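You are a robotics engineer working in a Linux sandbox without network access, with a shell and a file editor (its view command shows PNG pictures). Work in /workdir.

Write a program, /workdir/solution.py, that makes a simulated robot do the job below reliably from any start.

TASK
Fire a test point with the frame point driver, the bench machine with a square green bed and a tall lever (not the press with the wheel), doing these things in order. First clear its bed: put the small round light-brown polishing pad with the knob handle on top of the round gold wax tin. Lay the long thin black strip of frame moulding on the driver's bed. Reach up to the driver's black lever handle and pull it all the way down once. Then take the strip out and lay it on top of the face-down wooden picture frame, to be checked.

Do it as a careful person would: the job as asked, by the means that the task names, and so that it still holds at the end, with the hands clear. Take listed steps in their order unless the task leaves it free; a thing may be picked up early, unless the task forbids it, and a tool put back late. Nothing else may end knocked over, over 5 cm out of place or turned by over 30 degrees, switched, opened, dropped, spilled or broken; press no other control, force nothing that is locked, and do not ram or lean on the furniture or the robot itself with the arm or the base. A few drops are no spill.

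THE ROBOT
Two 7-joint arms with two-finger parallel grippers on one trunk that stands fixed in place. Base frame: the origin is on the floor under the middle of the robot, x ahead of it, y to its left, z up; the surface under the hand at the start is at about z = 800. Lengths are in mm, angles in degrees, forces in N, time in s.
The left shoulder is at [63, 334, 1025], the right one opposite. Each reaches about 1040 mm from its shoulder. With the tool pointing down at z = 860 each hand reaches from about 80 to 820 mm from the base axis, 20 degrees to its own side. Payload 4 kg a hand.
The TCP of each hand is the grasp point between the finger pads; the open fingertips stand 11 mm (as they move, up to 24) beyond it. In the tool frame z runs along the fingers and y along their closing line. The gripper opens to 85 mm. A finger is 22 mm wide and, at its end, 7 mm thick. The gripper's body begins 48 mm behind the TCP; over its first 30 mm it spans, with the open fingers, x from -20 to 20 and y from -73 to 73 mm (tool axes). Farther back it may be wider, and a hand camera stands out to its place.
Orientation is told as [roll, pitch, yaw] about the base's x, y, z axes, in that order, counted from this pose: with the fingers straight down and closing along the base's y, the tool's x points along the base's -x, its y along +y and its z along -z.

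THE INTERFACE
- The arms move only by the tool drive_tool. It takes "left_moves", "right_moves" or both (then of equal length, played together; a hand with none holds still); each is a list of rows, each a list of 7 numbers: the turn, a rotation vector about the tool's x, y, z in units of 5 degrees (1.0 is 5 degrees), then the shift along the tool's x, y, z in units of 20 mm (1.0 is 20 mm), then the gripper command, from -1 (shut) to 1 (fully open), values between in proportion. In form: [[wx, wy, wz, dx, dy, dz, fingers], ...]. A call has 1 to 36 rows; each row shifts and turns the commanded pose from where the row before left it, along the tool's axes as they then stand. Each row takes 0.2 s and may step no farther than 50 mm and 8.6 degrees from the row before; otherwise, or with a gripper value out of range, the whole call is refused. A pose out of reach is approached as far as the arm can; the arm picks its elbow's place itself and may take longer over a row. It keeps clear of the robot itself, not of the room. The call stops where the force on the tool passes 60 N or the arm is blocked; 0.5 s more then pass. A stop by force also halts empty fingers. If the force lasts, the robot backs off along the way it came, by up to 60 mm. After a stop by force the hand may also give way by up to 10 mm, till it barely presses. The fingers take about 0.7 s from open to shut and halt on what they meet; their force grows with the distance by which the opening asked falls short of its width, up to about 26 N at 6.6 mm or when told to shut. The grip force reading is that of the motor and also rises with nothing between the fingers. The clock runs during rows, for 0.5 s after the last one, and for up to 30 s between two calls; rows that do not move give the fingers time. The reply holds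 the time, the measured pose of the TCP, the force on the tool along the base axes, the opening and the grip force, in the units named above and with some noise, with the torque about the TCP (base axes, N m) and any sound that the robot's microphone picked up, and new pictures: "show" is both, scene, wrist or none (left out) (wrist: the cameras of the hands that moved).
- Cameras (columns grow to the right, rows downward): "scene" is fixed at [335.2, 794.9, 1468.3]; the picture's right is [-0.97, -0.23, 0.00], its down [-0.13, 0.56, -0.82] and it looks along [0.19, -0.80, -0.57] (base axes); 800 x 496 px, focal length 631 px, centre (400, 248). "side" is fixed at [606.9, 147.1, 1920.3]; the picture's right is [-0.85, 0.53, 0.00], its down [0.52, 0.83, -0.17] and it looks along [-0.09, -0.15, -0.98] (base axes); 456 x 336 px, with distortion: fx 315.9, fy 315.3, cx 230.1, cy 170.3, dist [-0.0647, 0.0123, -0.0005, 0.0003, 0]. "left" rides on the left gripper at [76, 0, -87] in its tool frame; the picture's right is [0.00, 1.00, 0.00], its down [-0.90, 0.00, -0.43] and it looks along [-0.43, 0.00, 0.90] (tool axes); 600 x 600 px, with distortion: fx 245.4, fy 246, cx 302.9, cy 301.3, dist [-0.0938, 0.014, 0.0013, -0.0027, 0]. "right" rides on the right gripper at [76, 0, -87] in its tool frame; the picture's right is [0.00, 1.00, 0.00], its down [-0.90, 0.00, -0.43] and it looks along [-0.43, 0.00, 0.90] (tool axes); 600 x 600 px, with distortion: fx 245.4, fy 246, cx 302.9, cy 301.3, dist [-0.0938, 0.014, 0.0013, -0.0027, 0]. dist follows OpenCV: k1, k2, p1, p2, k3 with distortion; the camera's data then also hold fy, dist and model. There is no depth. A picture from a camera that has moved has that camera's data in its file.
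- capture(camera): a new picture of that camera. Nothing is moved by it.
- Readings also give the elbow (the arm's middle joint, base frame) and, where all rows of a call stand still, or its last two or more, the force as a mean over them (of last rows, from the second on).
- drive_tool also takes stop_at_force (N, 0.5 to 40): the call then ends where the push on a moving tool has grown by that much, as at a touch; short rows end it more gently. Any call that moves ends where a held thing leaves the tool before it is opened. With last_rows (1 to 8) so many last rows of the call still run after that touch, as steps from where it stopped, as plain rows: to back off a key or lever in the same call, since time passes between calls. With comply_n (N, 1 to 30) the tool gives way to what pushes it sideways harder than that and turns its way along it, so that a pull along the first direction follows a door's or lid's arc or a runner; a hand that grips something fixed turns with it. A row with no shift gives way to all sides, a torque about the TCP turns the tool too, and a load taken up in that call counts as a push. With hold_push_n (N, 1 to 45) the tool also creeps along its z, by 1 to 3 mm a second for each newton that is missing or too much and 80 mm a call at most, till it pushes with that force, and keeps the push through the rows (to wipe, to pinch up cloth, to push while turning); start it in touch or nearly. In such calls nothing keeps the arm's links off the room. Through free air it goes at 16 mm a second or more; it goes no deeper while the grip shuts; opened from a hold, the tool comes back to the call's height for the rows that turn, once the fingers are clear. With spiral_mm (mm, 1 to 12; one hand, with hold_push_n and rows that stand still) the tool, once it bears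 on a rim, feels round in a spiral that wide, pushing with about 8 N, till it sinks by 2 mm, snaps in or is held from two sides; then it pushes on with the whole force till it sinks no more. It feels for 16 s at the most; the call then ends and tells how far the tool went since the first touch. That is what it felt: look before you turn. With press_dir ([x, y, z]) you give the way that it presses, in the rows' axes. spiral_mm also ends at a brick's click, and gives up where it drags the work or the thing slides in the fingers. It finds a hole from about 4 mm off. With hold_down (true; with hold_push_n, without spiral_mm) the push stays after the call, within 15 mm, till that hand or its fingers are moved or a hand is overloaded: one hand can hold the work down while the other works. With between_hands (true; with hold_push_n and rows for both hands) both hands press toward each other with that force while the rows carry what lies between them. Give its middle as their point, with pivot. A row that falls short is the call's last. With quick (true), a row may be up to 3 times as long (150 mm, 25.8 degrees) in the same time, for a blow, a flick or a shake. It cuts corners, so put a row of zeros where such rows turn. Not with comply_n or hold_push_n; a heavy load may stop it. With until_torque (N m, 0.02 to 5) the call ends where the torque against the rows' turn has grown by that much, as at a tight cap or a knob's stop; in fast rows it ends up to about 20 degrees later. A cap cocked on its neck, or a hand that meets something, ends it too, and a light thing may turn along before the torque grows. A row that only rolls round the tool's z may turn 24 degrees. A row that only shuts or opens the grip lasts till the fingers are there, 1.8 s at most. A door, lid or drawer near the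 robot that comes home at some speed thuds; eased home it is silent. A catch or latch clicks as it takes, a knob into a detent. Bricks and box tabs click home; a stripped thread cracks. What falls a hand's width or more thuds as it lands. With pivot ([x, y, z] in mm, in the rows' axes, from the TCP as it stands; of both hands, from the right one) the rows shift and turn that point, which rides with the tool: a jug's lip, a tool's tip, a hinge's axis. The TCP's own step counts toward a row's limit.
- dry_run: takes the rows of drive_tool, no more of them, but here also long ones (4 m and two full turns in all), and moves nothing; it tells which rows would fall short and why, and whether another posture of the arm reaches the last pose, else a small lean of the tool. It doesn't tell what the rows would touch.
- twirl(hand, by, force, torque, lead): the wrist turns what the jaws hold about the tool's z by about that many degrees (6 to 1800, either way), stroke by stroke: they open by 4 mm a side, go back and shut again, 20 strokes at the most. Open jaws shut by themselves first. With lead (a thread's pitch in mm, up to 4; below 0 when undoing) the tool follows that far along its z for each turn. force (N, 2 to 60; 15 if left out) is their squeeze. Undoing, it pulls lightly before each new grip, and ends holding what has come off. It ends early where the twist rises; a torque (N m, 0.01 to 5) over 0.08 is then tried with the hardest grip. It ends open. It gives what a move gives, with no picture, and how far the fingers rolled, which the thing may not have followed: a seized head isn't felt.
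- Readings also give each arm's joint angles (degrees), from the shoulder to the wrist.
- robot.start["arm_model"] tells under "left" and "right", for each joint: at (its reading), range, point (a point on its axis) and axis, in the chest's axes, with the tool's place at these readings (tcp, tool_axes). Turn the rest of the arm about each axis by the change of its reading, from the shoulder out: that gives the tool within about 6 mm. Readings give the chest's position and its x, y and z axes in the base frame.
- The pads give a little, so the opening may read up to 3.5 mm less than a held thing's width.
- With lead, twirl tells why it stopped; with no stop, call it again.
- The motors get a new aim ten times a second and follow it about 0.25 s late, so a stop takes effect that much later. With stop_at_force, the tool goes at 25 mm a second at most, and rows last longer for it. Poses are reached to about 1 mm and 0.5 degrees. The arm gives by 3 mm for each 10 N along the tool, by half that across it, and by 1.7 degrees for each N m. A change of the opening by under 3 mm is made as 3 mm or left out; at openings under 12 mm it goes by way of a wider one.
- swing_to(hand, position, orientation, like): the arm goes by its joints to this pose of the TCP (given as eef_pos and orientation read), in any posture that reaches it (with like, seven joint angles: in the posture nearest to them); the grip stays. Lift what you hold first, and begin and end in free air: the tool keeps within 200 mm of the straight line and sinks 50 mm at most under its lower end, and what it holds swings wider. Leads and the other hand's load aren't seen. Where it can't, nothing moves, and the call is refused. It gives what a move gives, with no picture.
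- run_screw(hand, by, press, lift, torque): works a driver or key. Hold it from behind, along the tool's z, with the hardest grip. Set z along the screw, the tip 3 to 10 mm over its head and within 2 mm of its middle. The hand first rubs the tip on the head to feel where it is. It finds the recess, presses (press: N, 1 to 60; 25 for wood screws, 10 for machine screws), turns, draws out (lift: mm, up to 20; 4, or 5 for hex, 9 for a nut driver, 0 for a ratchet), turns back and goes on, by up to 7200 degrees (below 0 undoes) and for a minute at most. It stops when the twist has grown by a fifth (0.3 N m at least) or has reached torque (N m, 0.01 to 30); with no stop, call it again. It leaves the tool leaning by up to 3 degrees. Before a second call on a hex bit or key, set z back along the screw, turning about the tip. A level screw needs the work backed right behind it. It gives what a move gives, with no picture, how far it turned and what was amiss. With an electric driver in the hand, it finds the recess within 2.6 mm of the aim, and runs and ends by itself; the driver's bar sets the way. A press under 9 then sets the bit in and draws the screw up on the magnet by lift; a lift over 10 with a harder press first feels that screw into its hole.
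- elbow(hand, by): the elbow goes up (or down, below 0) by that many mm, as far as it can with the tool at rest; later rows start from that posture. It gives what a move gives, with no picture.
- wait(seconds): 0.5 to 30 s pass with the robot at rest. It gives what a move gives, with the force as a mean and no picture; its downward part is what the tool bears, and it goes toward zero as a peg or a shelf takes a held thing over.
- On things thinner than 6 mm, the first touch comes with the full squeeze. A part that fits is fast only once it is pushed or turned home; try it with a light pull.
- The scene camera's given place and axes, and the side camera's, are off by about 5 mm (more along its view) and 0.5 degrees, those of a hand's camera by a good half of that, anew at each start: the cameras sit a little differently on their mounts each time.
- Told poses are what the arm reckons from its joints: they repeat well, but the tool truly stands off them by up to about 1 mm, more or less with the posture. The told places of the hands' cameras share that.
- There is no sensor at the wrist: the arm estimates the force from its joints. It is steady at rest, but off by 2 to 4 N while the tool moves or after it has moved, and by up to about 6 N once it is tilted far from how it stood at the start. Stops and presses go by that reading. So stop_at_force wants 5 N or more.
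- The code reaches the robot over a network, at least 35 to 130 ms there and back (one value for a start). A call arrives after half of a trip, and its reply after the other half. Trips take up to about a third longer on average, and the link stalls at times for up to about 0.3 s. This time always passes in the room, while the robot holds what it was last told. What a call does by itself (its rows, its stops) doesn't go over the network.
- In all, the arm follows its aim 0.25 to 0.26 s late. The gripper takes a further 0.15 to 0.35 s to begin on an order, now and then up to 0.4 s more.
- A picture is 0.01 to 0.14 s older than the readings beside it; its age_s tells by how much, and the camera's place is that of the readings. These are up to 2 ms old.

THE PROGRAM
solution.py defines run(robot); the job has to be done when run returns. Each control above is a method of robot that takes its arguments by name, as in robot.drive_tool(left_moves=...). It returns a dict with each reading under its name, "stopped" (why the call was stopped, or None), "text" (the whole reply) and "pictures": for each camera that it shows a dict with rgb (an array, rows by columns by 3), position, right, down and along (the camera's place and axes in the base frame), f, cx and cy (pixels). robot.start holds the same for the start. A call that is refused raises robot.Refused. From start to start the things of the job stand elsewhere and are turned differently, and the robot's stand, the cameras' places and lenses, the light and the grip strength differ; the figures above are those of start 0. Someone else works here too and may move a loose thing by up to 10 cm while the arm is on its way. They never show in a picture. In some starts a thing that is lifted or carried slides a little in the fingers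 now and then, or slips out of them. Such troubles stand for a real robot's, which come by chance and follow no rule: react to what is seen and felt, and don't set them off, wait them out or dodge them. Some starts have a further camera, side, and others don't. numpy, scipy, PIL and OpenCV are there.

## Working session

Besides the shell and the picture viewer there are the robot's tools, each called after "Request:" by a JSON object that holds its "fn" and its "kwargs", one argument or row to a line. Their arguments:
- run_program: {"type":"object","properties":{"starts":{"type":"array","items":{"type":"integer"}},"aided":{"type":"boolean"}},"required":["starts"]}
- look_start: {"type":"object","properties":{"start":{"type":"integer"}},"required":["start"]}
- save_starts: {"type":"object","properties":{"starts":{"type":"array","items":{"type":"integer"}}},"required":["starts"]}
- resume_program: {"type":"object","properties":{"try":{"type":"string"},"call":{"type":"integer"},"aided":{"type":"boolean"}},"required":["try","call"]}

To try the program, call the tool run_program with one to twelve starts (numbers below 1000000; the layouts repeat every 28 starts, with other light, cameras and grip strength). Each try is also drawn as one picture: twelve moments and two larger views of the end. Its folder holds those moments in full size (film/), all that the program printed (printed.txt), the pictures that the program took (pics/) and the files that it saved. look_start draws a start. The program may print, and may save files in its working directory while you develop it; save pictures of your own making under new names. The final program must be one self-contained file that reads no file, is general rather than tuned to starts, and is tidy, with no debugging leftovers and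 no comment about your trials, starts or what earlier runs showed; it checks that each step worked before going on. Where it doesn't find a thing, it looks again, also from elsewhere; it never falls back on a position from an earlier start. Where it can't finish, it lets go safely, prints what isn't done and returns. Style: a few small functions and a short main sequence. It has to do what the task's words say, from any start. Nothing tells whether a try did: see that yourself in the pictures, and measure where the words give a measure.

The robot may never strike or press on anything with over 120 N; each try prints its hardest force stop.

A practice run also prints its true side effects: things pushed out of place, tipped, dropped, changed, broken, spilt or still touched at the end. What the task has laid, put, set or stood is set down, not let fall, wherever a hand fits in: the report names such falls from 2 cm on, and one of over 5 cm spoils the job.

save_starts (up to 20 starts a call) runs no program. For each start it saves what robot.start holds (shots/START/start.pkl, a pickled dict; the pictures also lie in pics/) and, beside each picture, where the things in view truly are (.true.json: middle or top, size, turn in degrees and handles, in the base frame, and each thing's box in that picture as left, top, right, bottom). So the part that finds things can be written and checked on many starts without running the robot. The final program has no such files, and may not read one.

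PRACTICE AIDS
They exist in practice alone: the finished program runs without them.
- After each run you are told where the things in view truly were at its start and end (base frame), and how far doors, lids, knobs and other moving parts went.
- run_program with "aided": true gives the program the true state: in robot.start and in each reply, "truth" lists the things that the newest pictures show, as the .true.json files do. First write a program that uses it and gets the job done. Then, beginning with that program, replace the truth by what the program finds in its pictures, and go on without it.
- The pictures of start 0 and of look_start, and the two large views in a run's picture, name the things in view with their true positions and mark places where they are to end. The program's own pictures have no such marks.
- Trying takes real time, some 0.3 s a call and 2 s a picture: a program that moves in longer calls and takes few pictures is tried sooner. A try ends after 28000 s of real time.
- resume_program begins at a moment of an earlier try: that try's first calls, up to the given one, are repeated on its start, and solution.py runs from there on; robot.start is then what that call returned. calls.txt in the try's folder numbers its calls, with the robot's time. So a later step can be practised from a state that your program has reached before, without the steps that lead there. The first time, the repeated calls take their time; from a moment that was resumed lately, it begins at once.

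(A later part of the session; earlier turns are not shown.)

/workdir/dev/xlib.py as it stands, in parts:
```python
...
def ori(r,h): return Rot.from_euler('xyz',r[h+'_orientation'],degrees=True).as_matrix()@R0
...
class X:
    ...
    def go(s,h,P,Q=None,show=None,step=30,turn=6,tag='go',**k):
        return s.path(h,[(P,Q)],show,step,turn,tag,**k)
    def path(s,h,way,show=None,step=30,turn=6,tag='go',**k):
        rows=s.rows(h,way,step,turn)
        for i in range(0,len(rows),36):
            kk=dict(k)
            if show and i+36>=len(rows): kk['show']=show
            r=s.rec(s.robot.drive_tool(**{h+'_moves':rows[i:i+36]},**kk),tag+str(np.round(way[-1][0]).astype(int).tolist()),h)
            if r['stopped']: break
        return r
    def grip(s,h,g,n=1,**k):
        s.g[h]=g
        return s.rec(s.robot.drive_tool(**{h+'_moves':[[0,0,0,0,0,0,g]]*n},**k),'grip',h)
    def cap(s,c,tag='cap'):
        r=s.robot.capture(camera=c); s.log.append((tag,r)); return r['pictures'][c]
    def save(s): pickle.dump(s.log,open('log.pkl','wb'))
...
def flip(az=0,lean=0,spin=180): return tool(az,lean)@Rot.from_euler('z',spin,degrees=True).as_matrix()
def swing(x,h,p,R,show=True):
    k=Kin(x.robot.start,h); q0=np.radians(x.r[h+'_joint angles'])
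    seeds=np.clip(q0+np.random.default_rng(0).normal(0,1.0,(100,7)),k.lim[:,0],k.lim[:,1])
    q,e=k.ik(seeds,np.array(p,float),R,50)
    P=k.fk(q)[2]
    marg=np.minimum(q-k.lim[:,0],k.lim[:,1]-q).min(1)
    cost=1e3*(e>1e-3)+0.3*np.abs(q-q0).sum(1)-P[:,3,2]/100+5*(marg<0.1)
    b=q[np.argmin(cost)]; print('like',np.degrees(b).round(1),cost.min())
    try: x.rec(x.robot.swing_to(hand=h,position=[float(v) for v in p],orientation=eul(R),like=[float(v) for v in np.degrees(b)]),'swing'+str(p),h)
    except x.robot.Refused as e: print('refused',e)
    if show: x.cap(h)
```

View /workdir/pics/m.png

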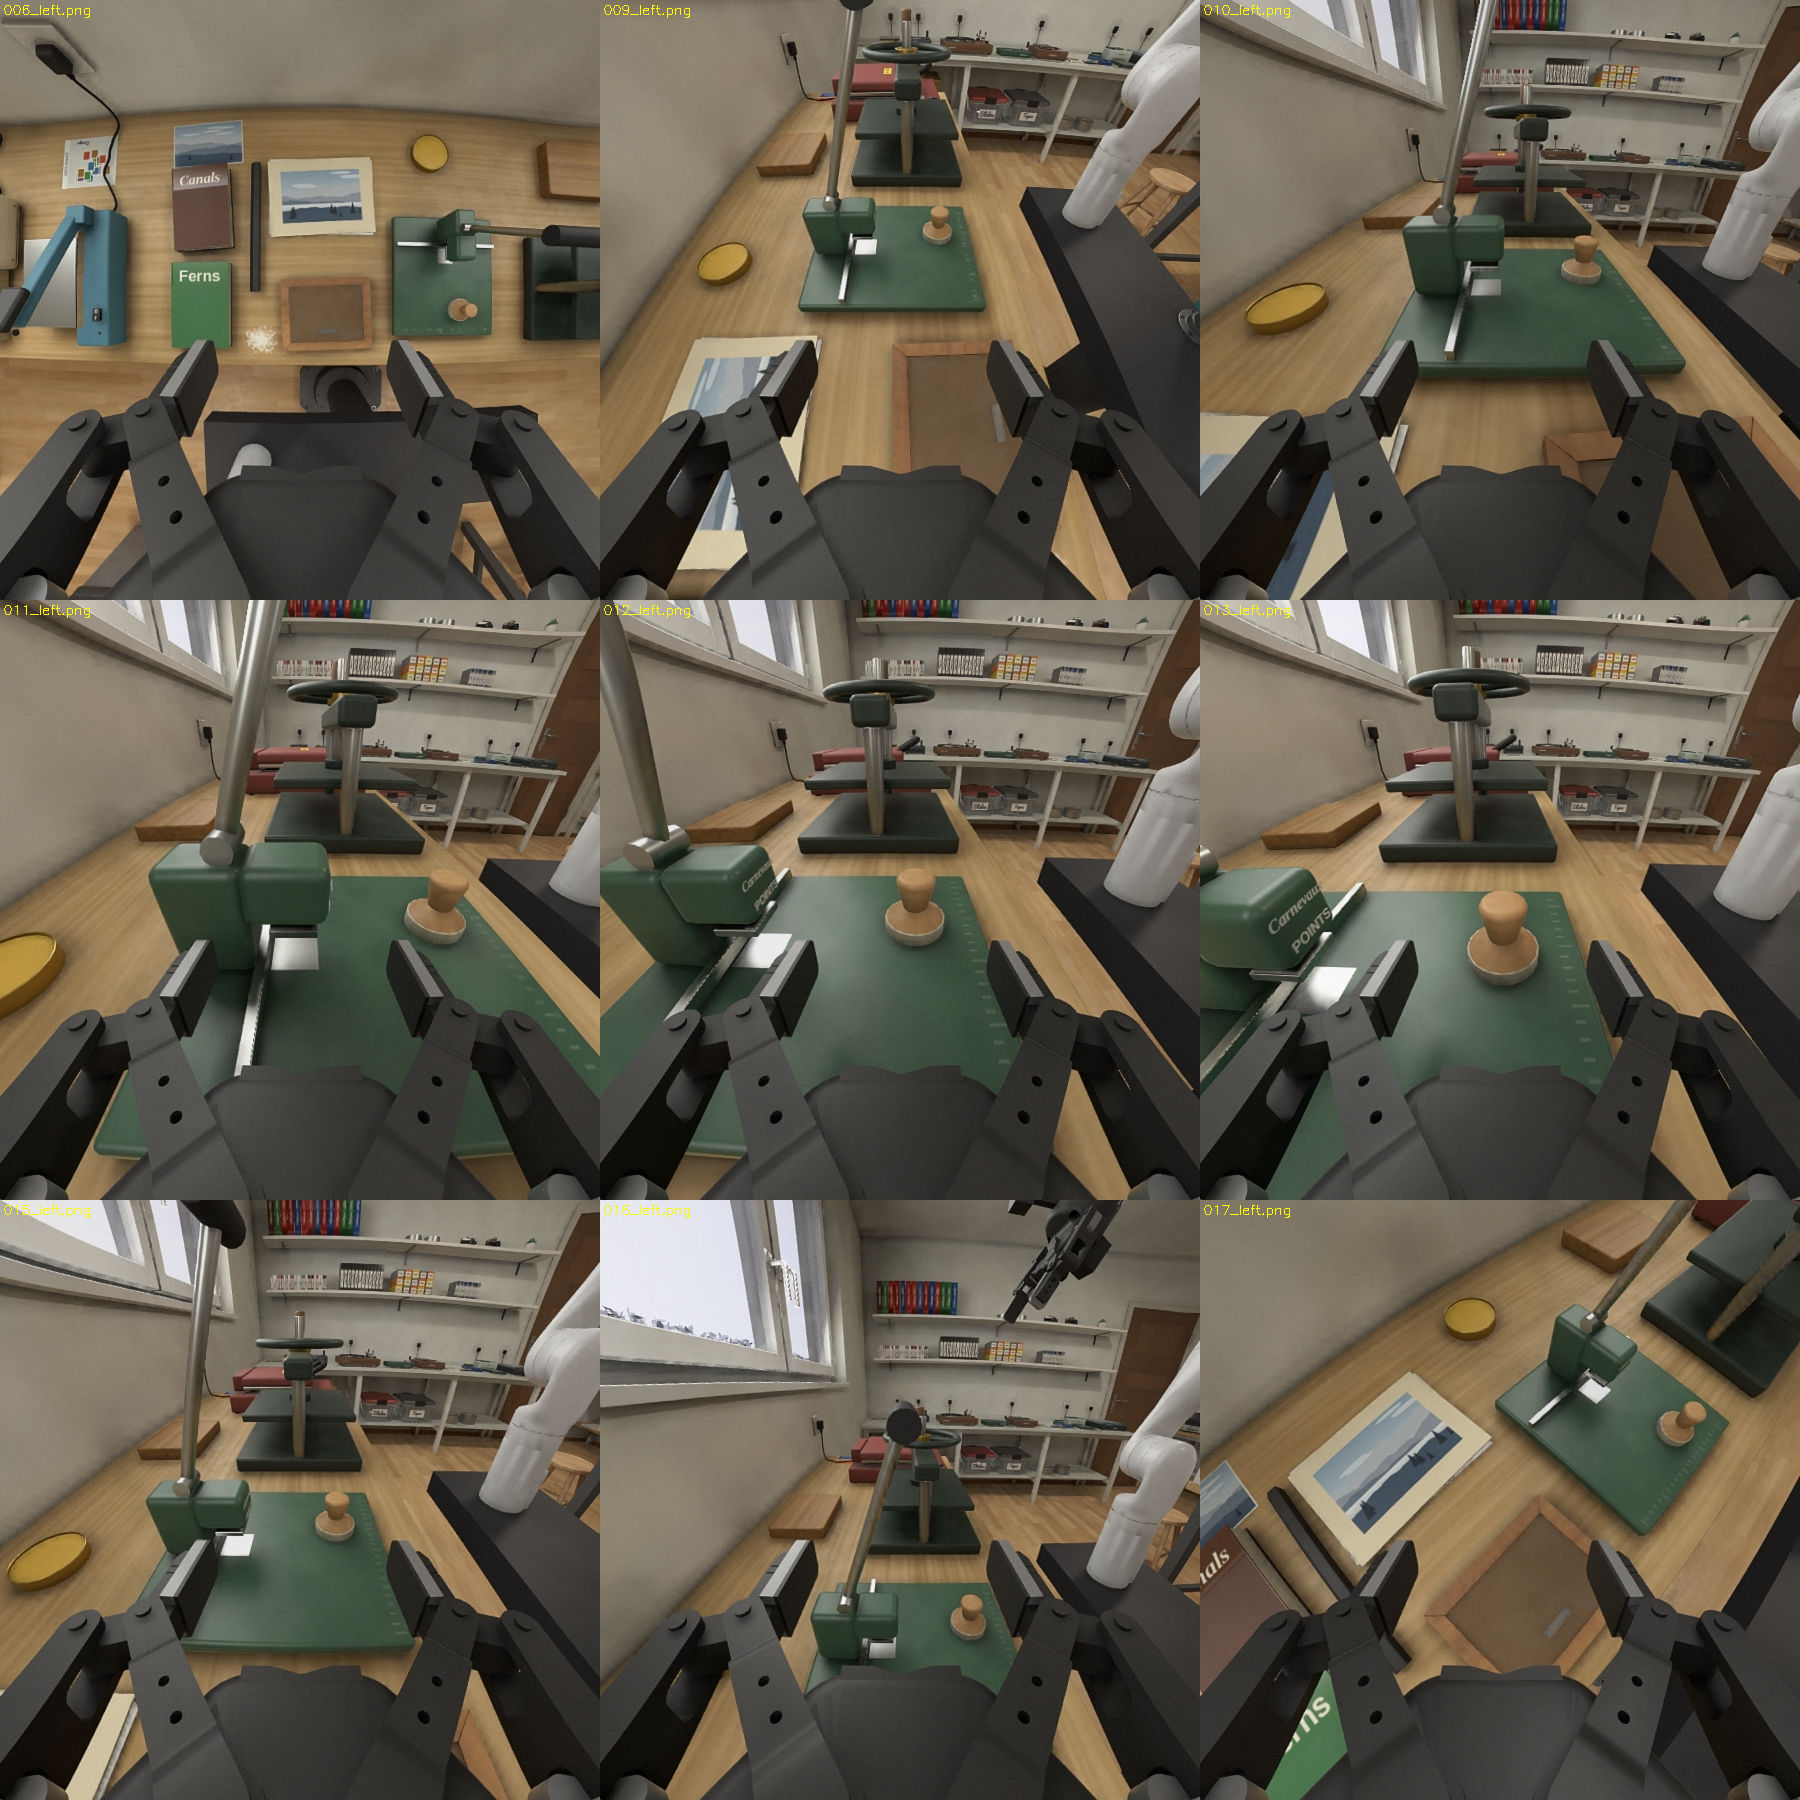

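```bash
cd /workdir/dev; cat > vis.py <<'E'
import numpy as np, cv2, json
def load(f):
    p=json.load(open(f.replace('.png','.json'))); p={k:(np.array(v) if isinstance(v,list) else v) for k,v in p.items()}
    p['rgb']=cv2.imread(f)[...,::-1].copy(); return p
def project(pic,P):
    d=np.asarray(P,float)-pic['position']; z=np.maximum(d@pic['along'],1e-3); x=d@pic['right']/z; y=d@pic['down']/z
    k1,k2,p1,p2,k3=pic.get('dist',np.zeros(5)); r=x*x+y*y; s=1+r*(k1+r*(k2+r*k3))
    return np.stack([pic['cx']+pic['f']*(x*s+2*p1*x*y+p2*(r+2*x*x)),pic['cy']+pic.get('fy',pic['f'])*(y*s+p1*(r+2*y*y)+2*p2*x*y)],-1)
def plane(pic,o,u,v,ur,vr,sc,grid=10):
    us=np.arange(ur[0],ur[1],1/sc); vs=np.arange(vr[1],vr[0],-1/sc)
    P=np.array(o)+us[None,:,None]*np.array(u)+vs[:,None,None]*np.array(v)
    m=project(pic,P).astype(np.float32); im=cv2.remap(pic['rgb'][...,::-1],m[...,0],m[...,1],cv2.INTER_CUBIC)
    im=(255*(im/255)**0.7).astype(np.uint8); ov=im.copy()
    for a in range(int(np.ceil(ur[0]/grid)*grid),ur[1],grid):
        c=int((a-ur[0])*sc); cv2.line(ov,(c,0),(c,2000),(255,255,0),1)
        if a%(2*grid)==0: cv2.putText(im,str(a),(c-10,12),0,0.4,(0,0,255));cv2.putText(ov,str(a),(c-10,12),0,0.4,(0,0,255))
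    for a in range(int(np.ceil(vr[0]/grid)*grid),vr[1],grid):
        c=int((vr[1]-a)*sc); cv2.line(ov,(0,c),(2000,c),(255,255,0),1)
        if a%(2*grid)==0: cv2.putText(im,str(a),(0,c+4),0,0.4,(0,0,255));cv2.putText(ov,str(a),(0,c+4),0,0.4,(0,0,255))
    return cv2.addWeighted(im,.75,ov,.25,0)
def sheet(ims,cols,out):
    H=max(i.shape[0] for i in ims);W=max(i.shape[1] for i in ims)
    ims=[np.pad(i,((0,H-i.shape[0]),(0,W-i.shape[1]),(0,0))) for i in ims]
    while len(ims)%cols: ims.append(ims[0]*0)
    cv2.imwrite(out,np.vstack([np.hstack(ims[i:i+cols]) for i in range(0,len(ims),cols)]))
E
python3 - <<'E'
from vis import *
a='/workdir/runs/004_start0/pics/'; b='/workdir/runs/003_start0/pics/'
X,Y,Z=np.eye(3)
ims=[plane(load(a+'011_left.png'),[0,-100,0],X,Z,(540,680),(800,940),4),
plane(load(a+'013_left.png'),[0,-150,0],X,Z,(425,495),(812,882),8),
plane(load(a+'016_left.png'),[0,-70,0],X,Z,(520,590),(1076,1146),8),
plane(load(b+'006_right.png'),[565,0,0],Y,Z,(-190,-50),(800,940),4),
plane(load(b+'006_right.png'),[603,0,0],Y,Z,(-140,0),(800,940),4),
plane(load(a+'003_right.png'),[0,0,1111],Y,X,(-190,-50),(485,625),4)]
sheet(ims,3,'/workdir/pics/m.png')
ims=[plane(load(a+'006_left.png'),[0,0,816],Y,X,(-300,500),(330,1000),1.2,50),plane(load(a+'003_right.png'),[0,0,822],Y,X,(-750,50),(330,1000),1.2,50)]
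sheet(ims,2,'/workdir/pics/m2.png')
E
```

```text
(no output)
```

View /workdir/pics/m.png

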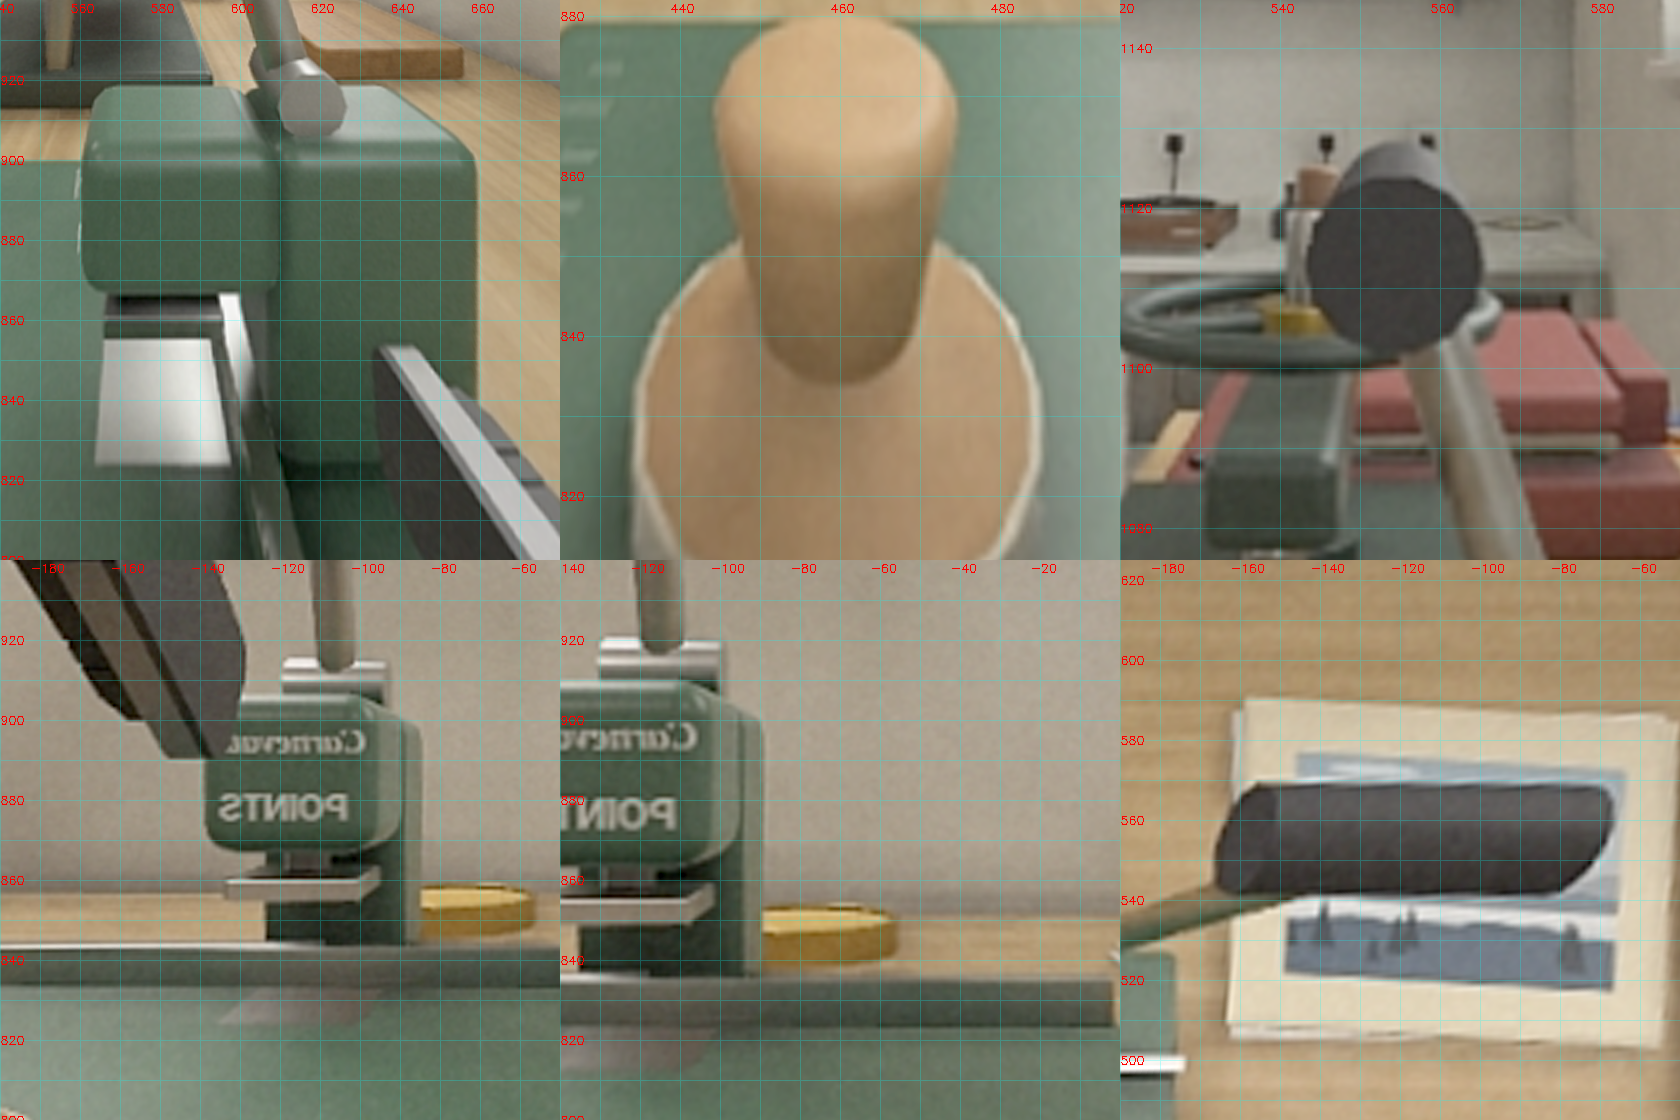

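View /workdir/pics/m2.png

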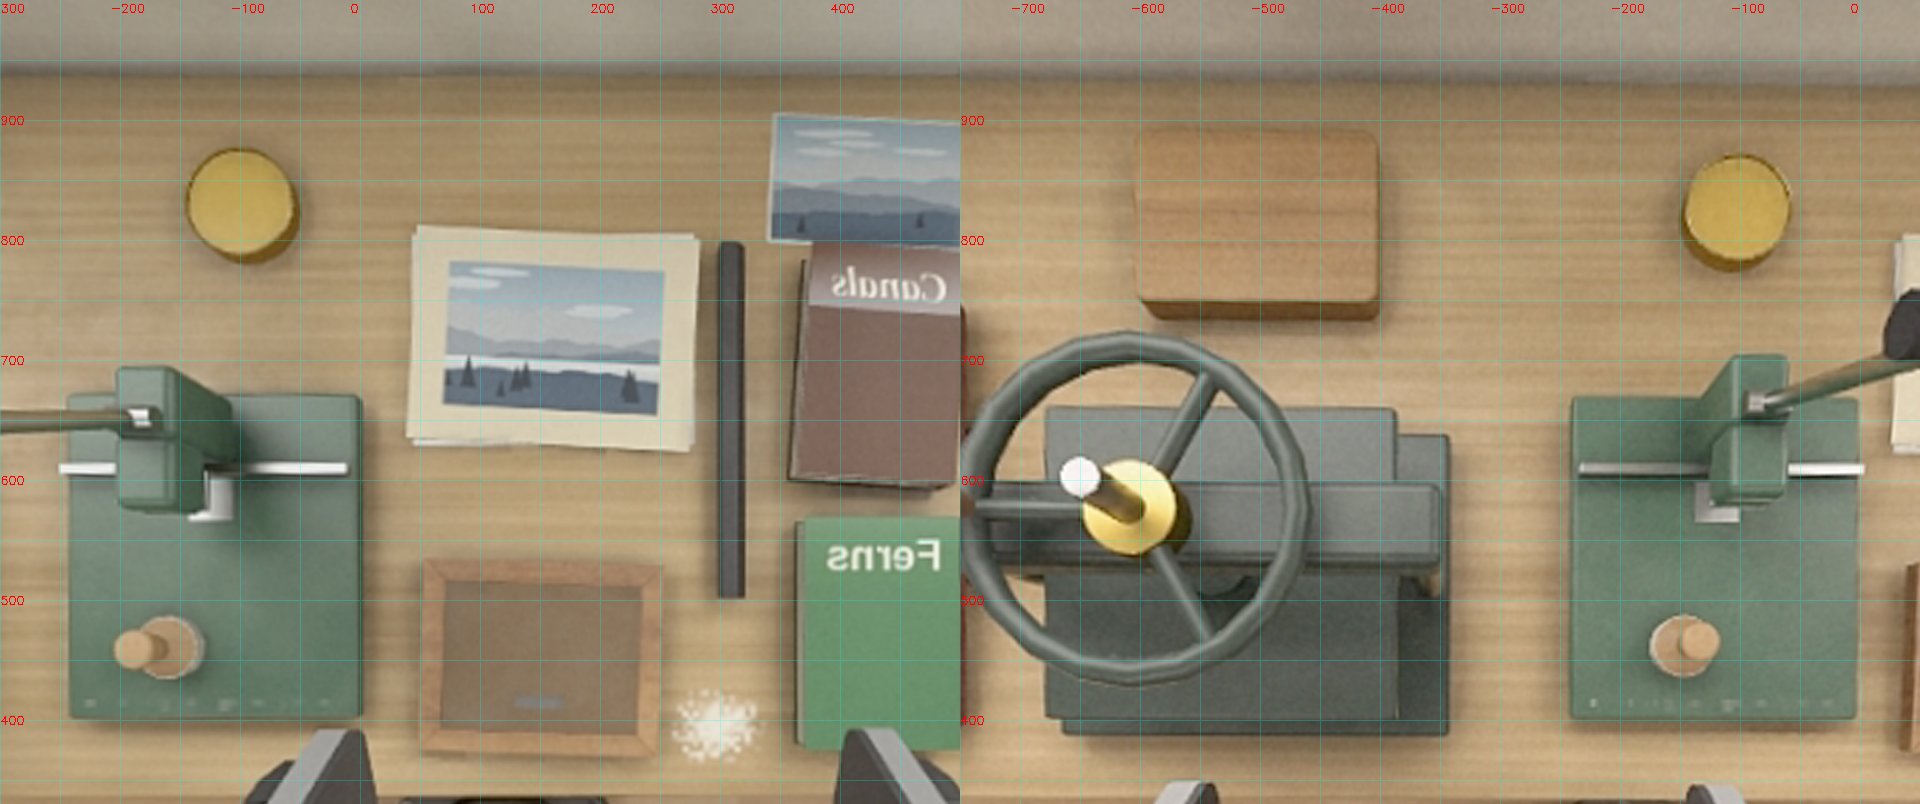

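```bash
cd /workdir/dev; cat > e3.py <<'E'
def lever_pose(a,beta=65,off=25):
    a=np.radians(18+a); r=np.array([-np.sin(a),0,np.cos(a)]); t=np.array([-np.cos(a),0,-np.sin(a)]); b=np.radians(beta)
    z=-np.cos(b)*r-np.sin(b)*np.array([0,1,0]); xx=np.sin(b)*r-np.cos(b)*np.array([0,1,0])
    return np.array([620,-120+off,911])+210.3*r-5*z,np.c_[xx,np.cross(z,xx),z]
def pull(x):
    p,R=lever_pose(0)
    x.g['left']=0.3
    x.go('left',p-80*R[:,2],R); x.go('left',p,R,'both'); x.grip('left',-1)
    for a in list(range(5,56,5))+[58,60,62,64,66]:
        r=x.path('left',[lever_pose(a-1),lever_pose(a)],tag='lever%d'%a)
        F=np.array(r['left_contact_force']); print('   tool F',(ori(r,'left').T@F).round(1),[l for l in r['text'].split('\n') if 'sound' in l or 'heard' in l])
        if r['stopped'] or np.linalg.norm(F)>45: break
    x.cap('scene'); print([t for t in x.cap('left') and x.log[-1][1].get('truth',[]) if 'driver' in t['name']])
    x.path('left',[lever_pose(b) for b in range(a-5,0,-5)]+[lever_pose(0)]); x.grip('left',0.3)
    x.go('left',p-80*R[:,2],R)
def run(robot):
    x=X(robot)
    swing(x,'right',[380,-380,1250],flip(0,30),False)
    swing(x,'left',[500,250,1150],flip(0,25),False)
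    x.g['left']=0.1
    x.go('left',[598,311,900],flip(0,30),'wrist'); x.go('left',[598,311,828],flip(0,30),'wrist'); x.grip('left',-1,show='wrist')
    x.go('left',[598,311,920],flip(0,30),'wrist')
    x.go('left',[520,0,900],flip(-90,30),'both')
    x.go('left',[520,-70,854],flip(-90,30),'wrist')
    x.go('left',[578,-70,854],flip(-90,30),'wrist')
    x.go('left',[578,-70,845],flip(-90,30),'wrist',stop_at_force=6)
    x.grip('left',-0.33,show='both')
    x.go('left',[578,0,950],flip(-90,30),'wrist')
    pull(x)
    x.save()
E
cat xlib.py kin.py e3.py > ../solution.py
```

```text
(no output)
```

Request:
{"fn": "run_program", "kwargs": {
  "starts": [0],
  "aided": true
}}

```text
start 0: the program ran to its end; ended at 61 s after 36 calls; force stops 0; side effects: none; picture: runs/005_start0/film.png
truly, at the start (base frame, mm): polishing pad middle [460.0, -150.0, 847.0], turned 90.0 degrees; wax tin middle [830.0, -100.0, 808.0], turned 90.0 degrees; moulding offcut middle [648.0, 311.0, 808.0], turned 90.0 degrees; frame point driver bed top [519.0, -120.0, 822.0], turned -90.0 degrees; frame point driver lever middle [575.0, -120.0, 1050.0], turned to -0.0 degrees (shut 0.0, open 62.0); face-down frame middle [450.0, 150.0, 808.0], turned -88.0 degrees
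truly, at the end (base frame, mm): polishing pad middle [460.0, -150.0, 847.0], turned 90.0 degrees; wax tin middle [830.0, -100.0, 808.0], turned 90.0 degrees; moulding offcut middle [554.0, 17.0, 837.0], turned 47.0 degrees; frame point driver bed top [519.0, -120.0, 822.0], turned -90.0 degrees; frame point driver lever middle [575.0, -120.0, 1050.0], turned to -0.0 degrees (shut 0.0, open 62.0); face-down frame middle [450.0, 150.0, 808.0], turned -88.0 degrees; book press wheel middle [510.0, -507.0, 1024.0], turned to 0.0 degrees (shut 0.0, open 1800.0); frame point driver ram middle [582.0, -120.0, 863.0], slid to -0.0 (shut 0.0, open 30.0); frame point driver middle [535.0, -120.0, 852.0], turned -90.0 degrees; book press platen middle [510.0, -500.0, 902.0], slid to -0.0 (shut 0.0, open 60.0); print on board middle [720.0, 160.0, 804.0], turned -87.0 degrees; heat-glue mounting board middle [720.0, 160.0, 801.0], turned -90.0 degrees; book press middle [510.0, -500.0, 902.0], turned -90.0 degrees
truly, parts that move: frame point driver lever turns from 0 (shut) to 62 (open) degrees: -0 at the start, -0 to 62 on the way, -0 at the end; book press wheel turns from 0 (shut) to 1800 (open) degrees: 0 at the start, 0 to 0 on the way, 0 at the end; book press platen slides from 0 (shut) to 60 (open) mm: -0 at the start, -0 to -0 on the way, -0 at the end; bag sealer power switch turns from -7 (shut) to 7 (open) degrees: -7 at the start, -7 to -7 on the way, -7 at the end; bag sealer arm turns from 0 (shut) to 28 (open) degrees: -0 at the start, -0 to -0 on the way, -0 at the end; frame point driver ram slides from 0 (shut) to 30 (open) mm: -0 at the start, -0 to 25.8 on the way, -0 at the end
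 [-1.9 -5.1  9.2] []
lever45[431, -90, 1007] t 46.9 left [430.7, -90.3, 1008.5] [-77.9, 24.2, 27.9] q [-15.4, 60.0, -69.5, 134.6, 10.1, -45.9, 117.3] F [8.1, -7.1, 2.6] gap 24.0 25.6 
   tool F [-2.4 -6.   9. ] []
lever50[423, -90, 991] t 47.9 left [422.5, -90.1, 991.0] [-80.3, 20.0, 26.4] q [-12.7, 63.6, -65.2, 136.9, 15.0, -53.0, 121.8] F [6.4, -6.4, 5.2] gap 24.0 25.8 
   tool F [-0.9 -7.2  7.5] []
lever55[417, -90, 973] t 48.9 left [416.1, -90.1, 974.0] [-82.6, 15.5, 25.9] q [-9.6, 67.4, -60.7, 138.6, 19.3, -60.8, 126.9] F [5.5, -6.2, 6.3] gap 24.0 26.1 
   tool F [-0.5 -7.6  7.1] []
lever58[414, -90, 962] t 49.8 left [412.8, -90.1, 962.3] [-84.1, 12.7, 25.5] q [-8.0, 70.7, -58.1, 139.2, 22.5, -65.1, 131.0] F [3.9, -3.6, 5.6] gap 24.0 26.0 
   tool F [-0.7 -6.4  4.3] []
lever60[412, -90, 955] t 50.8 left [411.2, -90.2, 954.8] [-85.0, 10.7, 25.3] q [-7.1, 72.5, -56.2, 139.3, 24.8, -67.6, 133.3] F [2.9, -4.2, 6.6] gap 24.0 25.9 
   tool F [ 0.4 -7.1  4.4] ['heard: thud']
lever62[411, -90, 948] t 51.8 left [409.9, -90.0, 949.0] [-85.7, 9.2, 25.4] q [-6.2, 73.9, -54.7, 139.4, 26.4, -69.7, 135.1] F [0.7, -1.5, 7.1] gap 24.0 26.2 
   tool F [ 1.1 -7.1  1.1] []
lever64[410, -90, 941] t 52.7 left [410.2, -90.1, 947.9] [-87.2, 7.1, 25.1] q [-5.8, 75.1, -53.3, 139.1, 29.0, -71.4, 136.9] F [1.4, -0.8, 21.2] gap 24.0 25.4 
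   tool F [  1.7 -21.2   0.3] []
lever66[409, -90, 933] t 53.7 left [410.7, -90.2, 947.4] [-88.8, 5.0, 25.0] q [-5.7, 76.9, -52.6, 138.7, 31.5, -72.7, 139.5] F [4.9, 0.5, 44.5] gap 23.5 26.2 
   tool F [ -0.8 -44.8   0.7] []
[{'name': 'frame point driver bed', 'top': [519.0, -120.0, 822.0], 'size': [240.0, 168.0], 'yaw': -90.0}, {'name': 'frame point driver lever', 'centre': [476.0, -120.0, 936.0], 'handles': [[413.0, -120.0, 947.0]], 'moves': 'turns', 'axis': [0.0, -1.0, 0.0], 'pivot': [620.0, -120.0, 911.0], 'now': 62.0, 'shut_open': [0.0, 62.0]}, {'name': 'frame point driver', 'centre': [535.0, -120.0, 852.0], 'size': [240.0, 270.0, 104.0], 'yaw': -90.0, 'tilt': 0, 'foot_top_z': [800.0, 904.0]}]
go[554, -90, 1113] t 57.4 left [550.9, -95.7, 1097.2] [-34.8, 58.8, 58.4] q [-19.2, 49.7, -70.8, 89.7, -13.0, 25.5, 88.5] F [-8.4, 4.2, 21.3] gap 23.5 25.9 
grip t 59.7 left [551.4, -95.7, 1097.3] [-34.2, 59.0, 58.9] q [-19.2, 49.7, -70.8, 89.5, -12.9, 25.9, 88.2] F [-2.8, -0.5, 1.2] gap 55.7 0.1 
go[544, -18, 1145] t 61.0 left [545.9, -18.5, 1132.2] [-36.6, 59.2, 57.7] q [-32.6, 47.5, -77.7, 92.6, -13.7, 32.0, 89.9] F [-2.6, -1.6, 0.0] gap 55.7 0.0
```

```bash
cd /workdir/runs/005_start0; head -36 printed.txt | cut -c1-200; cd pics; ls *.png | tr '\n' ' '
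```

```text
like [  5.7 -18.8  12.3  91.    0.4  77.6   7.1] -12.79933290100841
swing[380, -380, 1250] t 7.9 right [379.9, -380.1, 1249.8] [-0.3, 30.0, 179.8] q [4.6, -18.7, 12.0, 90.9, -0.2, 77.7, 7.6] F [-1.9, 1.0, 1.6] gap 85.2 0.0 
like [ 20.9   0.6   6.7  92.2   6.6  63.1 -15.9] -12.910926230675024
swing[500, 250, 1150] t 16.7 left [499.9, 250.2, 1149.4] [0.2, 25.1, 180.0] q [26.9, 0.3, 13.0, 92.6, 6.3, 62.8, -15.5] F [-0.6, -1.0, -0.6] gap 85.2 0.0 
go[598, 311, 900] t 19.2 left [597.5, 311.3, 900.3] [-0.2, 29.8, -180.0] q [8.0, 25.0, 7.1, 114.2, -8.4, 11.3, 5.4] F [-0.1, -0.6, 0.6] gap 47.3 0.1 
go[598, 311, 828] t 20.4 left [598.4, 311.3, 827.6] [-0.2, 29.9, 180.0] q [4.6, 34.1, 2.5, 117.8, -9.0, -1.8, 6.2] F [-1.4, 0.1, 0.1] gap 47.3 0.1 
grip t 21.8 left [597.9, 311.3, 828.5] [0.1, 30.1, -179.8] q [3.8, 34.0, 1.8, 117.9, -8.9, -1.9, 6.2] F [-0.6, 0.8, -0.2] gap 22.1 25.7 
go[598, 311, 920] t 23.2 left [598.0, 311.5, 919.9] [0.1, 29.9, -179.8] q [8.3, 22.8, 7.6, 112.8, -7.7, 14.7, 4.7] F [0.7, -0.3, -1.6] gap 22.1 25.8 
go[520, 0, 900] t 26.6 left [526.9, 30.3, 901.1] [-0.5, 29.8, 98.2] q [-7.7, 40.5, -41.7, 97.0, 0.9, 33.6, 58.4] F [-0.9, 0.6, 1.0] gap 0.0 18.7 stopped in row 15 (left hand): the held thing left the 
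go[520, -70, 854] t 28.2 left [519.3, -70.0, 853.8] [0.2, 29.9, 90.1] q [6.2, 49.9, -38.6, 87.8, 4.8, 33.6, 57.0] F [-1.4, -0.5, 0.2] gap 0.0 19.1 
go[578, -70, 854] t 29.2 left [578.1, -69.7, 854.3] [0.2, 30.0, 90.1] q [6.3, 55.1, -38.2, 75.3, 5.6, 41.9, 59.7] F [-1.8, -0.3, 0.1] gap 0.0 19.1 
go[578, -70, 845] t 30.5 left [578.6, -70.2, 848.6] [-0.2, 30.1, 90.0] q [6.3, 55.4, -38.0, 75.8, 5.8, 40.6, 59.8] F [-1.3, 0.9, 3.3] gap 0.0 19.4 stopped in row 1 (left hand): the force on the tool c
grip t 31.8 left [576.2, -70.6, 848.1] [0.0, 30.1, 90.0] q [6.4, 55.4, -38.0, 76.0, 5.8, 40.7, 59.8] F [-4.9, 0.1, 1.3] gap 29.3 0.1 
go[578, 0, 950] t 33.4 left [580.1, 0.2, 950.2] [-0.2, 30.1, 89.9] q [-3.3, 45.9, -42.6, 75.6, 2.8, 52.8, 63.0] F [-1.9, -1.3, 0.1] gap 28.8 0.0 
go[544, -18, 1145] t 35.6 left [543.2, -18.0, 1145.7] [-37.4, 59.6, 56.6] q [-33.2, 47.0, -78.9, 91.7, -13.7, 33.3, 89.3] F [-2.0, -1.3, -0.4] gap 55.9 0.1 
go[554, -90, 1113] t 36.7 left [554.9, -90.6, 1112.0] [-37.9, 59.3, 56.0] q [-20.8, 50.0, -73.1, 89.5, -11.8, 25.5, 88.2] F [-2.2, 0.0, 1.1] gap 55.9 0.0 
grip t 38.3 left [554.6, -90.8, 1112.2] [-38.0, 59.3, 55.9] q [-20.8, 50.0, -73.1, 89.6, -11.9, 25.3, 88.2] F [-1.3, -0.4, 1.1] gap 24.0 25.7 
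lever5[537, -90, 1107] t 39.2 left [539.4, -90.9, 1106.6] [-45.1, 56.5, 50.2] q [-22.7, 49.7, -75.6, 95.6, -10.7, 18.3, 91.2] F [1.9, -3.4, 1.7] gap 24.0 25.5 
   tool F [ 2.2 -2.4  2.7] []
lever10[520, -90, 1099] t 40.2 left [520.6, -90.8, 1098.0] [-51.8, 52.9, 45.0] q [-24.3, 49.9, -77.9, 102.3, -8.8, 10.3, 94.1] F [3.8, -4.9, 1.1] gap 24.0 26.0 
   tool F [ 1.3 -3.8  4.8] []
lever15[504, -90, 1089] t 41.2 left [505.2, -90.7, 1089.2] [-56.8, 49.7, 40.9] q [-25.1, 50.7, -79.5, 107.7, -6.5, 3.4, 96.6] F [3.7, -6.7, 1.6] gap 24.0 25.5 
   tool F [ 2.2 -4.   6.4] []
lever20[489, -90, 1078] t 42.1 left [489.6, -90.7, 1078.5] [-61.4, 45.5, 37.4] q [-25.2, 51.2, -80.0, 113.1, -3.8, -4.1, 99.0] F [5.8, -8.1, 1.4] gap 24.0 25.6 
   tool F [ 1.2 -5.4  8.4] []
lever25[475, -90, 1066] t 43.1 left [476.5, -90.4, 1066.9] [-65.7, 41.6, 34.2] q [-24.8, 52.6, -79.9, 118.0, -0.6, -11.7, 101.5] F [7.0, -8.5, 2.0] gap 24.0 25.8 
   tool F [ 0.6 -6.5  9.1] []
lever30[462, -90, 1053] t 44.0 left [462.5, -90.4, 1053.8] [-69.3, 37.3, 32.1] q [-23.3, 53.3, -78.2, 123.0, 2.5, -20.2, 103.9] F [6.4, -8.0, 0.9] gap 24.0 25.3 
   tool F [-0.4 -4.9  9. ] []
lever35[450, -90, 1039] t 45.0 left [450.8, -90.3, 1039.2] [-72.5, 33.0, 30.1] q [-21.4, 55.4, -76.4, 127.4, 4.3, -28.4, 108.8] F [7.5, -8.9, 0.8] gap 24.0 26.0 
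   tool F [-1.3 -5.1 10.4] []
lever40[440, -90, 1024] t 46.0 left [439.6, -90.3, 1024.0] [-75.3, 28.6, 28.8] q [-18.5, 57.1, -72.9, 131.4, 7.6, -37.2, 112.1] F [7.5, -7.5, 1.4] gap 24.0 25.8 
   tool F [-1.9 -5.1  9.2] []
lever45[431, -90, 1007] t 46.9 left [430.7, -90.3, 1008.5] [-77.9, 24.2, 27.9] q [-15.4, 60.0, -69.5, 134.6, 10.1, -45.9, 117.3] F [8.1, -7.1, 2.6] gap 24.0 25.6 
   tool F [-2.4 -6.   9. ] []
lever50[423, -90, 991] t 47.9 left [422.5, -90.1, 991.0] [-80.3, 20.0, 26.4] q [-12.7, 63.6, -65.2, 136.9, 15.0, -53.0, 121.8] F [6.4, -6.4, 5.2] gap 24.0 25.8 
000_left.png 000_right.png 000_scene.png 000_side.png 005_left.png 006_left.png 007_left.png 009_left.png 010_left.png 010_scene.png 011_left.png 012_left.png 013_left.png 014_left.png 014_scene.png 015_left.png 017_left.png 017_scene.png 038_scene.png 039_left.png 
```

View /workdir/runs/005_start0/film.png

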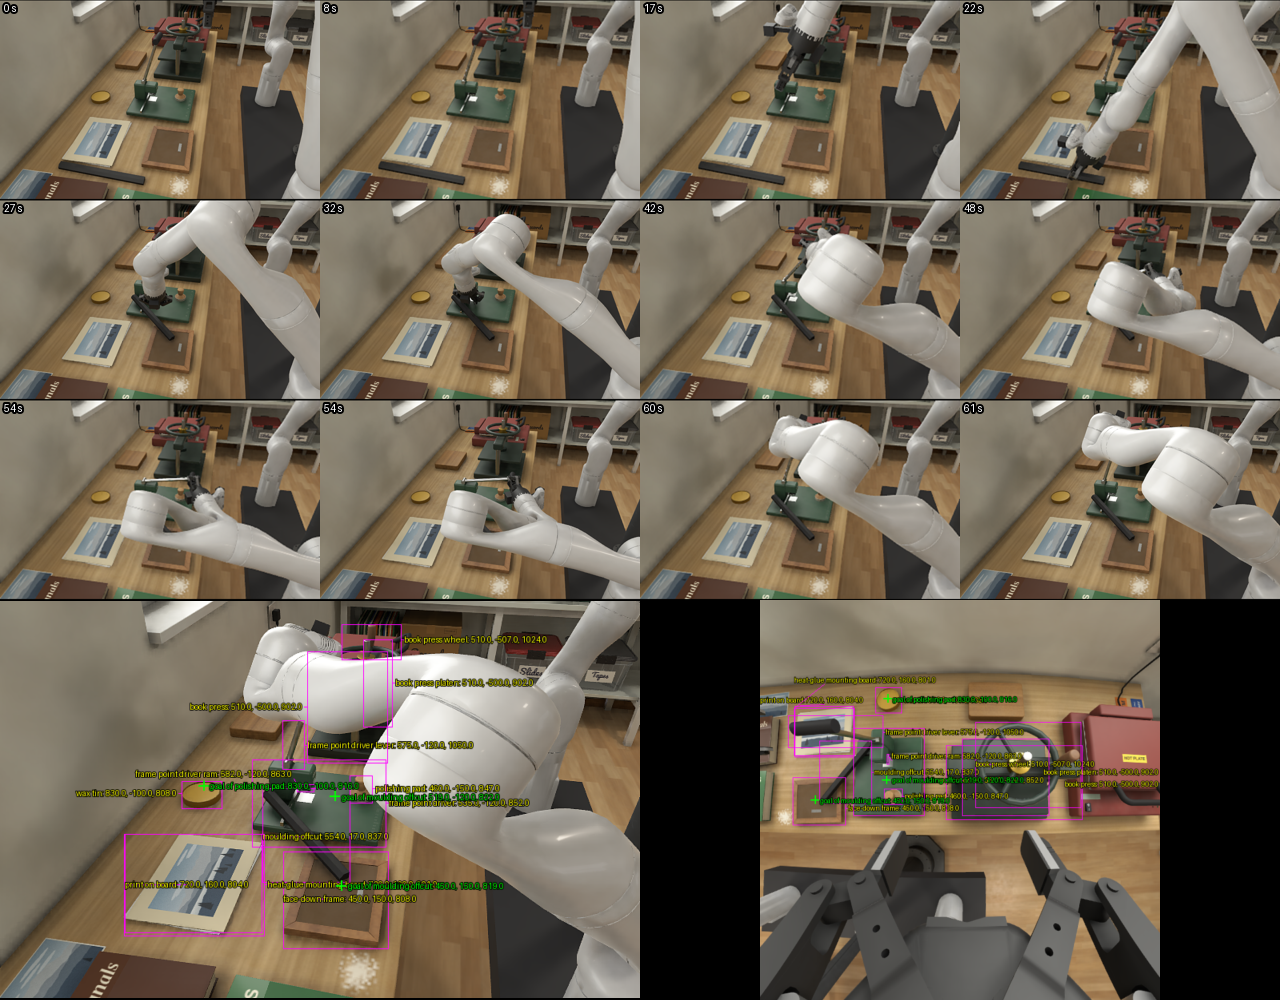

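```bash
cd /workdir/dev; python3 - <<'E'
s=open('e3.py').read()
s=s.replace("x.go('left',[520,0,900],flip(-90,30),'both')","x.go('left',[480,200,920],flip(-90,30),'both'); x.go('left',[500,-70,920])")
s=s.replace("[578,-70,854]","[579,-70,855]").replace("[578,-70,845]","[579,-70,845]").replace("[520,-70,854]","[520,-70,855]")
s=s.replace("list(range(5,56,5))+[58,60,62,64,66]","[5,10,15,20,25,30,33,36,39,42,45,48,51,54,57,60,62,64]").replace(">45",">55")
s=s.replace("def pull(x):","def pull(x):\n    x.cap('scene')")
open('e3.py','w').write(s)
E
cat xlib.py kin.py e3.py > ../solution.py
```

```text
(no output)
```

Request:
{"fn": "run_program", "kwargs": {
  "starts": [0],
  "aided": true
}}

```text
start 0: the program ran to its end; ended at 66 s after 40 calls; force stops 0; side effects: none; picture: runs/006_start0/film.png
truly, at the start (base frame, mm): polishing pad middle [460.0, -150.0, 847.0], turned 90.0 degrees; wax tin middle [830.0, -100.0, 808.0], turned 90.0 degrees; moulding offcut middle [648.0, 311.0, 808.0], turned 90.0 degrees; frame point driver bed top [519.0, -120.0, 822.0], turned -90.0 degrees; frame point driver lever middle [575.0, -120.0, 1050.0], turned to -0.0 degrees (shut 0.0, open 62.0); face-down frame middle [450.0, 150.0, 808.0], turned -88.0 degrees
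truly, at the end (base frame, mm): polishing pad middle [460.0, -150.0, 847.0], turned 90.0 degrees; wax tin middle [830.0, -100.0, 808.0], turned 90.0 degrees; moulding offcut middle [646.0, 313.0, 808.0], turned 90.0 degrees; frame point driver bed top [519.0, -120.0, 822.0], turned -90.0 degrees; frame point driver lever middle [575.0, -120.0, 1050.0], turned to -0.0 degrees (shut 0.0, open 62.0); face-down frame middle [450.0, 150.0, 808.0], turned -88.0 degrees; book press wheel middle [510.0, -507.0, 1024.0], turned to 0.0 degrees (shut 0.0, open 1800.0); frame point driver ram middle [581.0, -120.0, 863.0], slid to -0.0 (shut 0.0, open 30.0); frame point driver middle [535.0, -120.0, 852.0], turned -90.0 degrees; book press platen middle [510.0, -500.0, 902.0], slid to -0.0 (shut 0.0, open 60.0); print on board middle [720.0, 160.0, 804.0], turned -87.0 degrees; heat-glue mounting board middle [720.0, 160.0, 801.0], turned -90.0 degrees; book press middle [510.0, -500.0, 902.0], turned -90.0 degrees
truly, parts that move: frame point driver lever turns from 0 (shut) to 62 (open) degrees: -0 at the start, -0 to 62 on the way, -0 at the end; book press wheel turns from 0 (shut) to 1800 (open) degrees: 0 at the start, 0 to 0 on the way, 0 at the end; book press platen slides from 0 (shut) to 60 (open) mm: -0 at the start, -0 to -0 on the way, -0 at the end; bag sealer power switch turns from -7 (shut) to 7 (open) degrees: -7 at the start, -7 to -7 on the way, -7 at the end; bag sealer arm turns from 0 (shut) to 28 (open) degrees: -0 at the start, -0 to -0 on the way, -0 at the end; frame point driver ram slides from 0 (shut) to 30 (open) mm: -0 at the start, -0 to 25.8 on the way, -0 at the end
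2 
   tool F [-4.5 -5.7  1.9] []
lever45[431, -90, 1007] t 52.4 left [430.3, -90.1, 1007.8] [-77.9, 24.4, 27.7] q [-13.9, 56.2, -64.9, 134.6, 15.5, -46.6, 109.5] F [6.6, 0.7, 3.3] gap 24.0 26.4 
   tool F [-4.3 -5.9  1.2] []
lever48[426, -90, 997] t 53.4 left [425.6, -90.2, 998.1] [-79.4, 21.6, 27.2] q [-11.6, 57.9, -62.1, 136.2, 17.1, -52.0, 112.7] F [6.2, 2.2, 4.3] gap 24.0 25.4 
   tool F [-4.5 -6.5 -0.3] []
lever51[422, -90, 987] t 54.4 left [421.0, -89.9, 986.9] [-80.8, 18.8, 26.6] q [-9.5, 60.2, -59.2, 137.5, 19.2, -57.1, 116.2] F [6.9, 2.0, 4.7] gap 24.0 26.0 
   tool F [-5.2 -6.8  0.2] []
lever54[418, -90, 977] t 55.3 left [417.7, -90.1, 976.7] [-82.2, 16.3, 25.9] q [-8.3, 63.4, -57.4, 138.3, 21.3, -60.8, 120.5] F [4.7, 4.6, 5.1] gap 24.0 25.7 
   tool F [-4.6 -6.3 -3. ] []
lever57[415, -90, 966] t 56.3 left [414.3, -90.0, 966.9] [-83.5, 13.7, 25.9] q [-6.2, 65.8, -54.7, 139.1, 23.3, -65.7, 124.0] F [4.4, 4.9, 6.3] gap 24.0 26.0 
   tool F [-4.4 -7.2 -3.3] []
lever60[412, -90, 955] t 57.3 left [411.7, -89.9, 955.1] [-85.1, 10.7, 25.1] q [-4.9, 69.0, -51.8, 139.2, 27.2, -69.3, 127.6] F [3.6, 4.3, 6.5] gap 24.0 25.9 
   tool F [-3.8 -7.1 -3. ] ['heard: thud']
lever62[411, -90, 948] t 58.2 left [410.1, -90.0, 948.7] [-85.7, 9.1, 25.5] q [-3.5, 70.6, -50.3, 139.5, 28.0, -72.4, 130.0] F [3.2, 6.4, 7.0] gap 24.0 25.5 
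   tool F [-4.5 -7.5 -5. ] []
lever64[410, -90, 941] t 59.2 left [410.6, -90.2, 948.1] [-87.0, 7.6, 25.0] q [-3.4, 71.7, -49.1, 139.1, 30.5, -73.5, 131.3] F [3.8, 8.9, 18.9] gap 24.0 25.8 
   tool F [ -4.6 -19.3  -7.5] []
[{'name': 'frame point driver bed', 'top': [519.0, -120.0, 822.0], 'size': [240.0, 168.0], 'yaw': -90.0}, {'name': 'frame point driver lever', 'centre': [476.0, -120.0, 936.0], 'handles': [[413.0, -120.0, 947.0]], 'moves': 'turns', 'axis': [0.0, -1.0, 0.0], 'pivot': [620.0, -120.0, 911.0], 'now': 62.0, 'shut_open': [0.0, 62.0]}, {'name': 'frame point driver', 'centre': [535.0, -120.0, 852.0], 'size': [240.0, 270.0, 104.0], 'yaw': -90.0, 'tilt': 0, 'foot_top_z': [800.0, 904.0]}]
go[554, -90, 1113] t 62.5 left [551.4, -92.7, 1111.2] [-38.0, 59.4, 55.8] q [-21.3, 52.1, -76.5, 90.0, -3.5, 24.4, 81.3] F [-6.6, 15.4, 15.8] gap 24.0 25.6 
grip t 64.6 left [552.4, -92.8, 1111.3] [-37.5, 59.6, 56.3] q [-21.3, 52.2, -76.5, 89.8, -3.5, 24.7, 81.1] F [-2.7, -1.8, 0.3] gap 55.2 0.1 
go[544, -18, 1145] t 65.7 left [541.3, -25.5, 1136.5] [-36.2, 58.8, 57.0] q [-32.1, 50.0, -81.9, 91.6, -4.3, 32.4, 82.0] F [-1.6, -2.2, 0.2] gap 55.2 0.0
```

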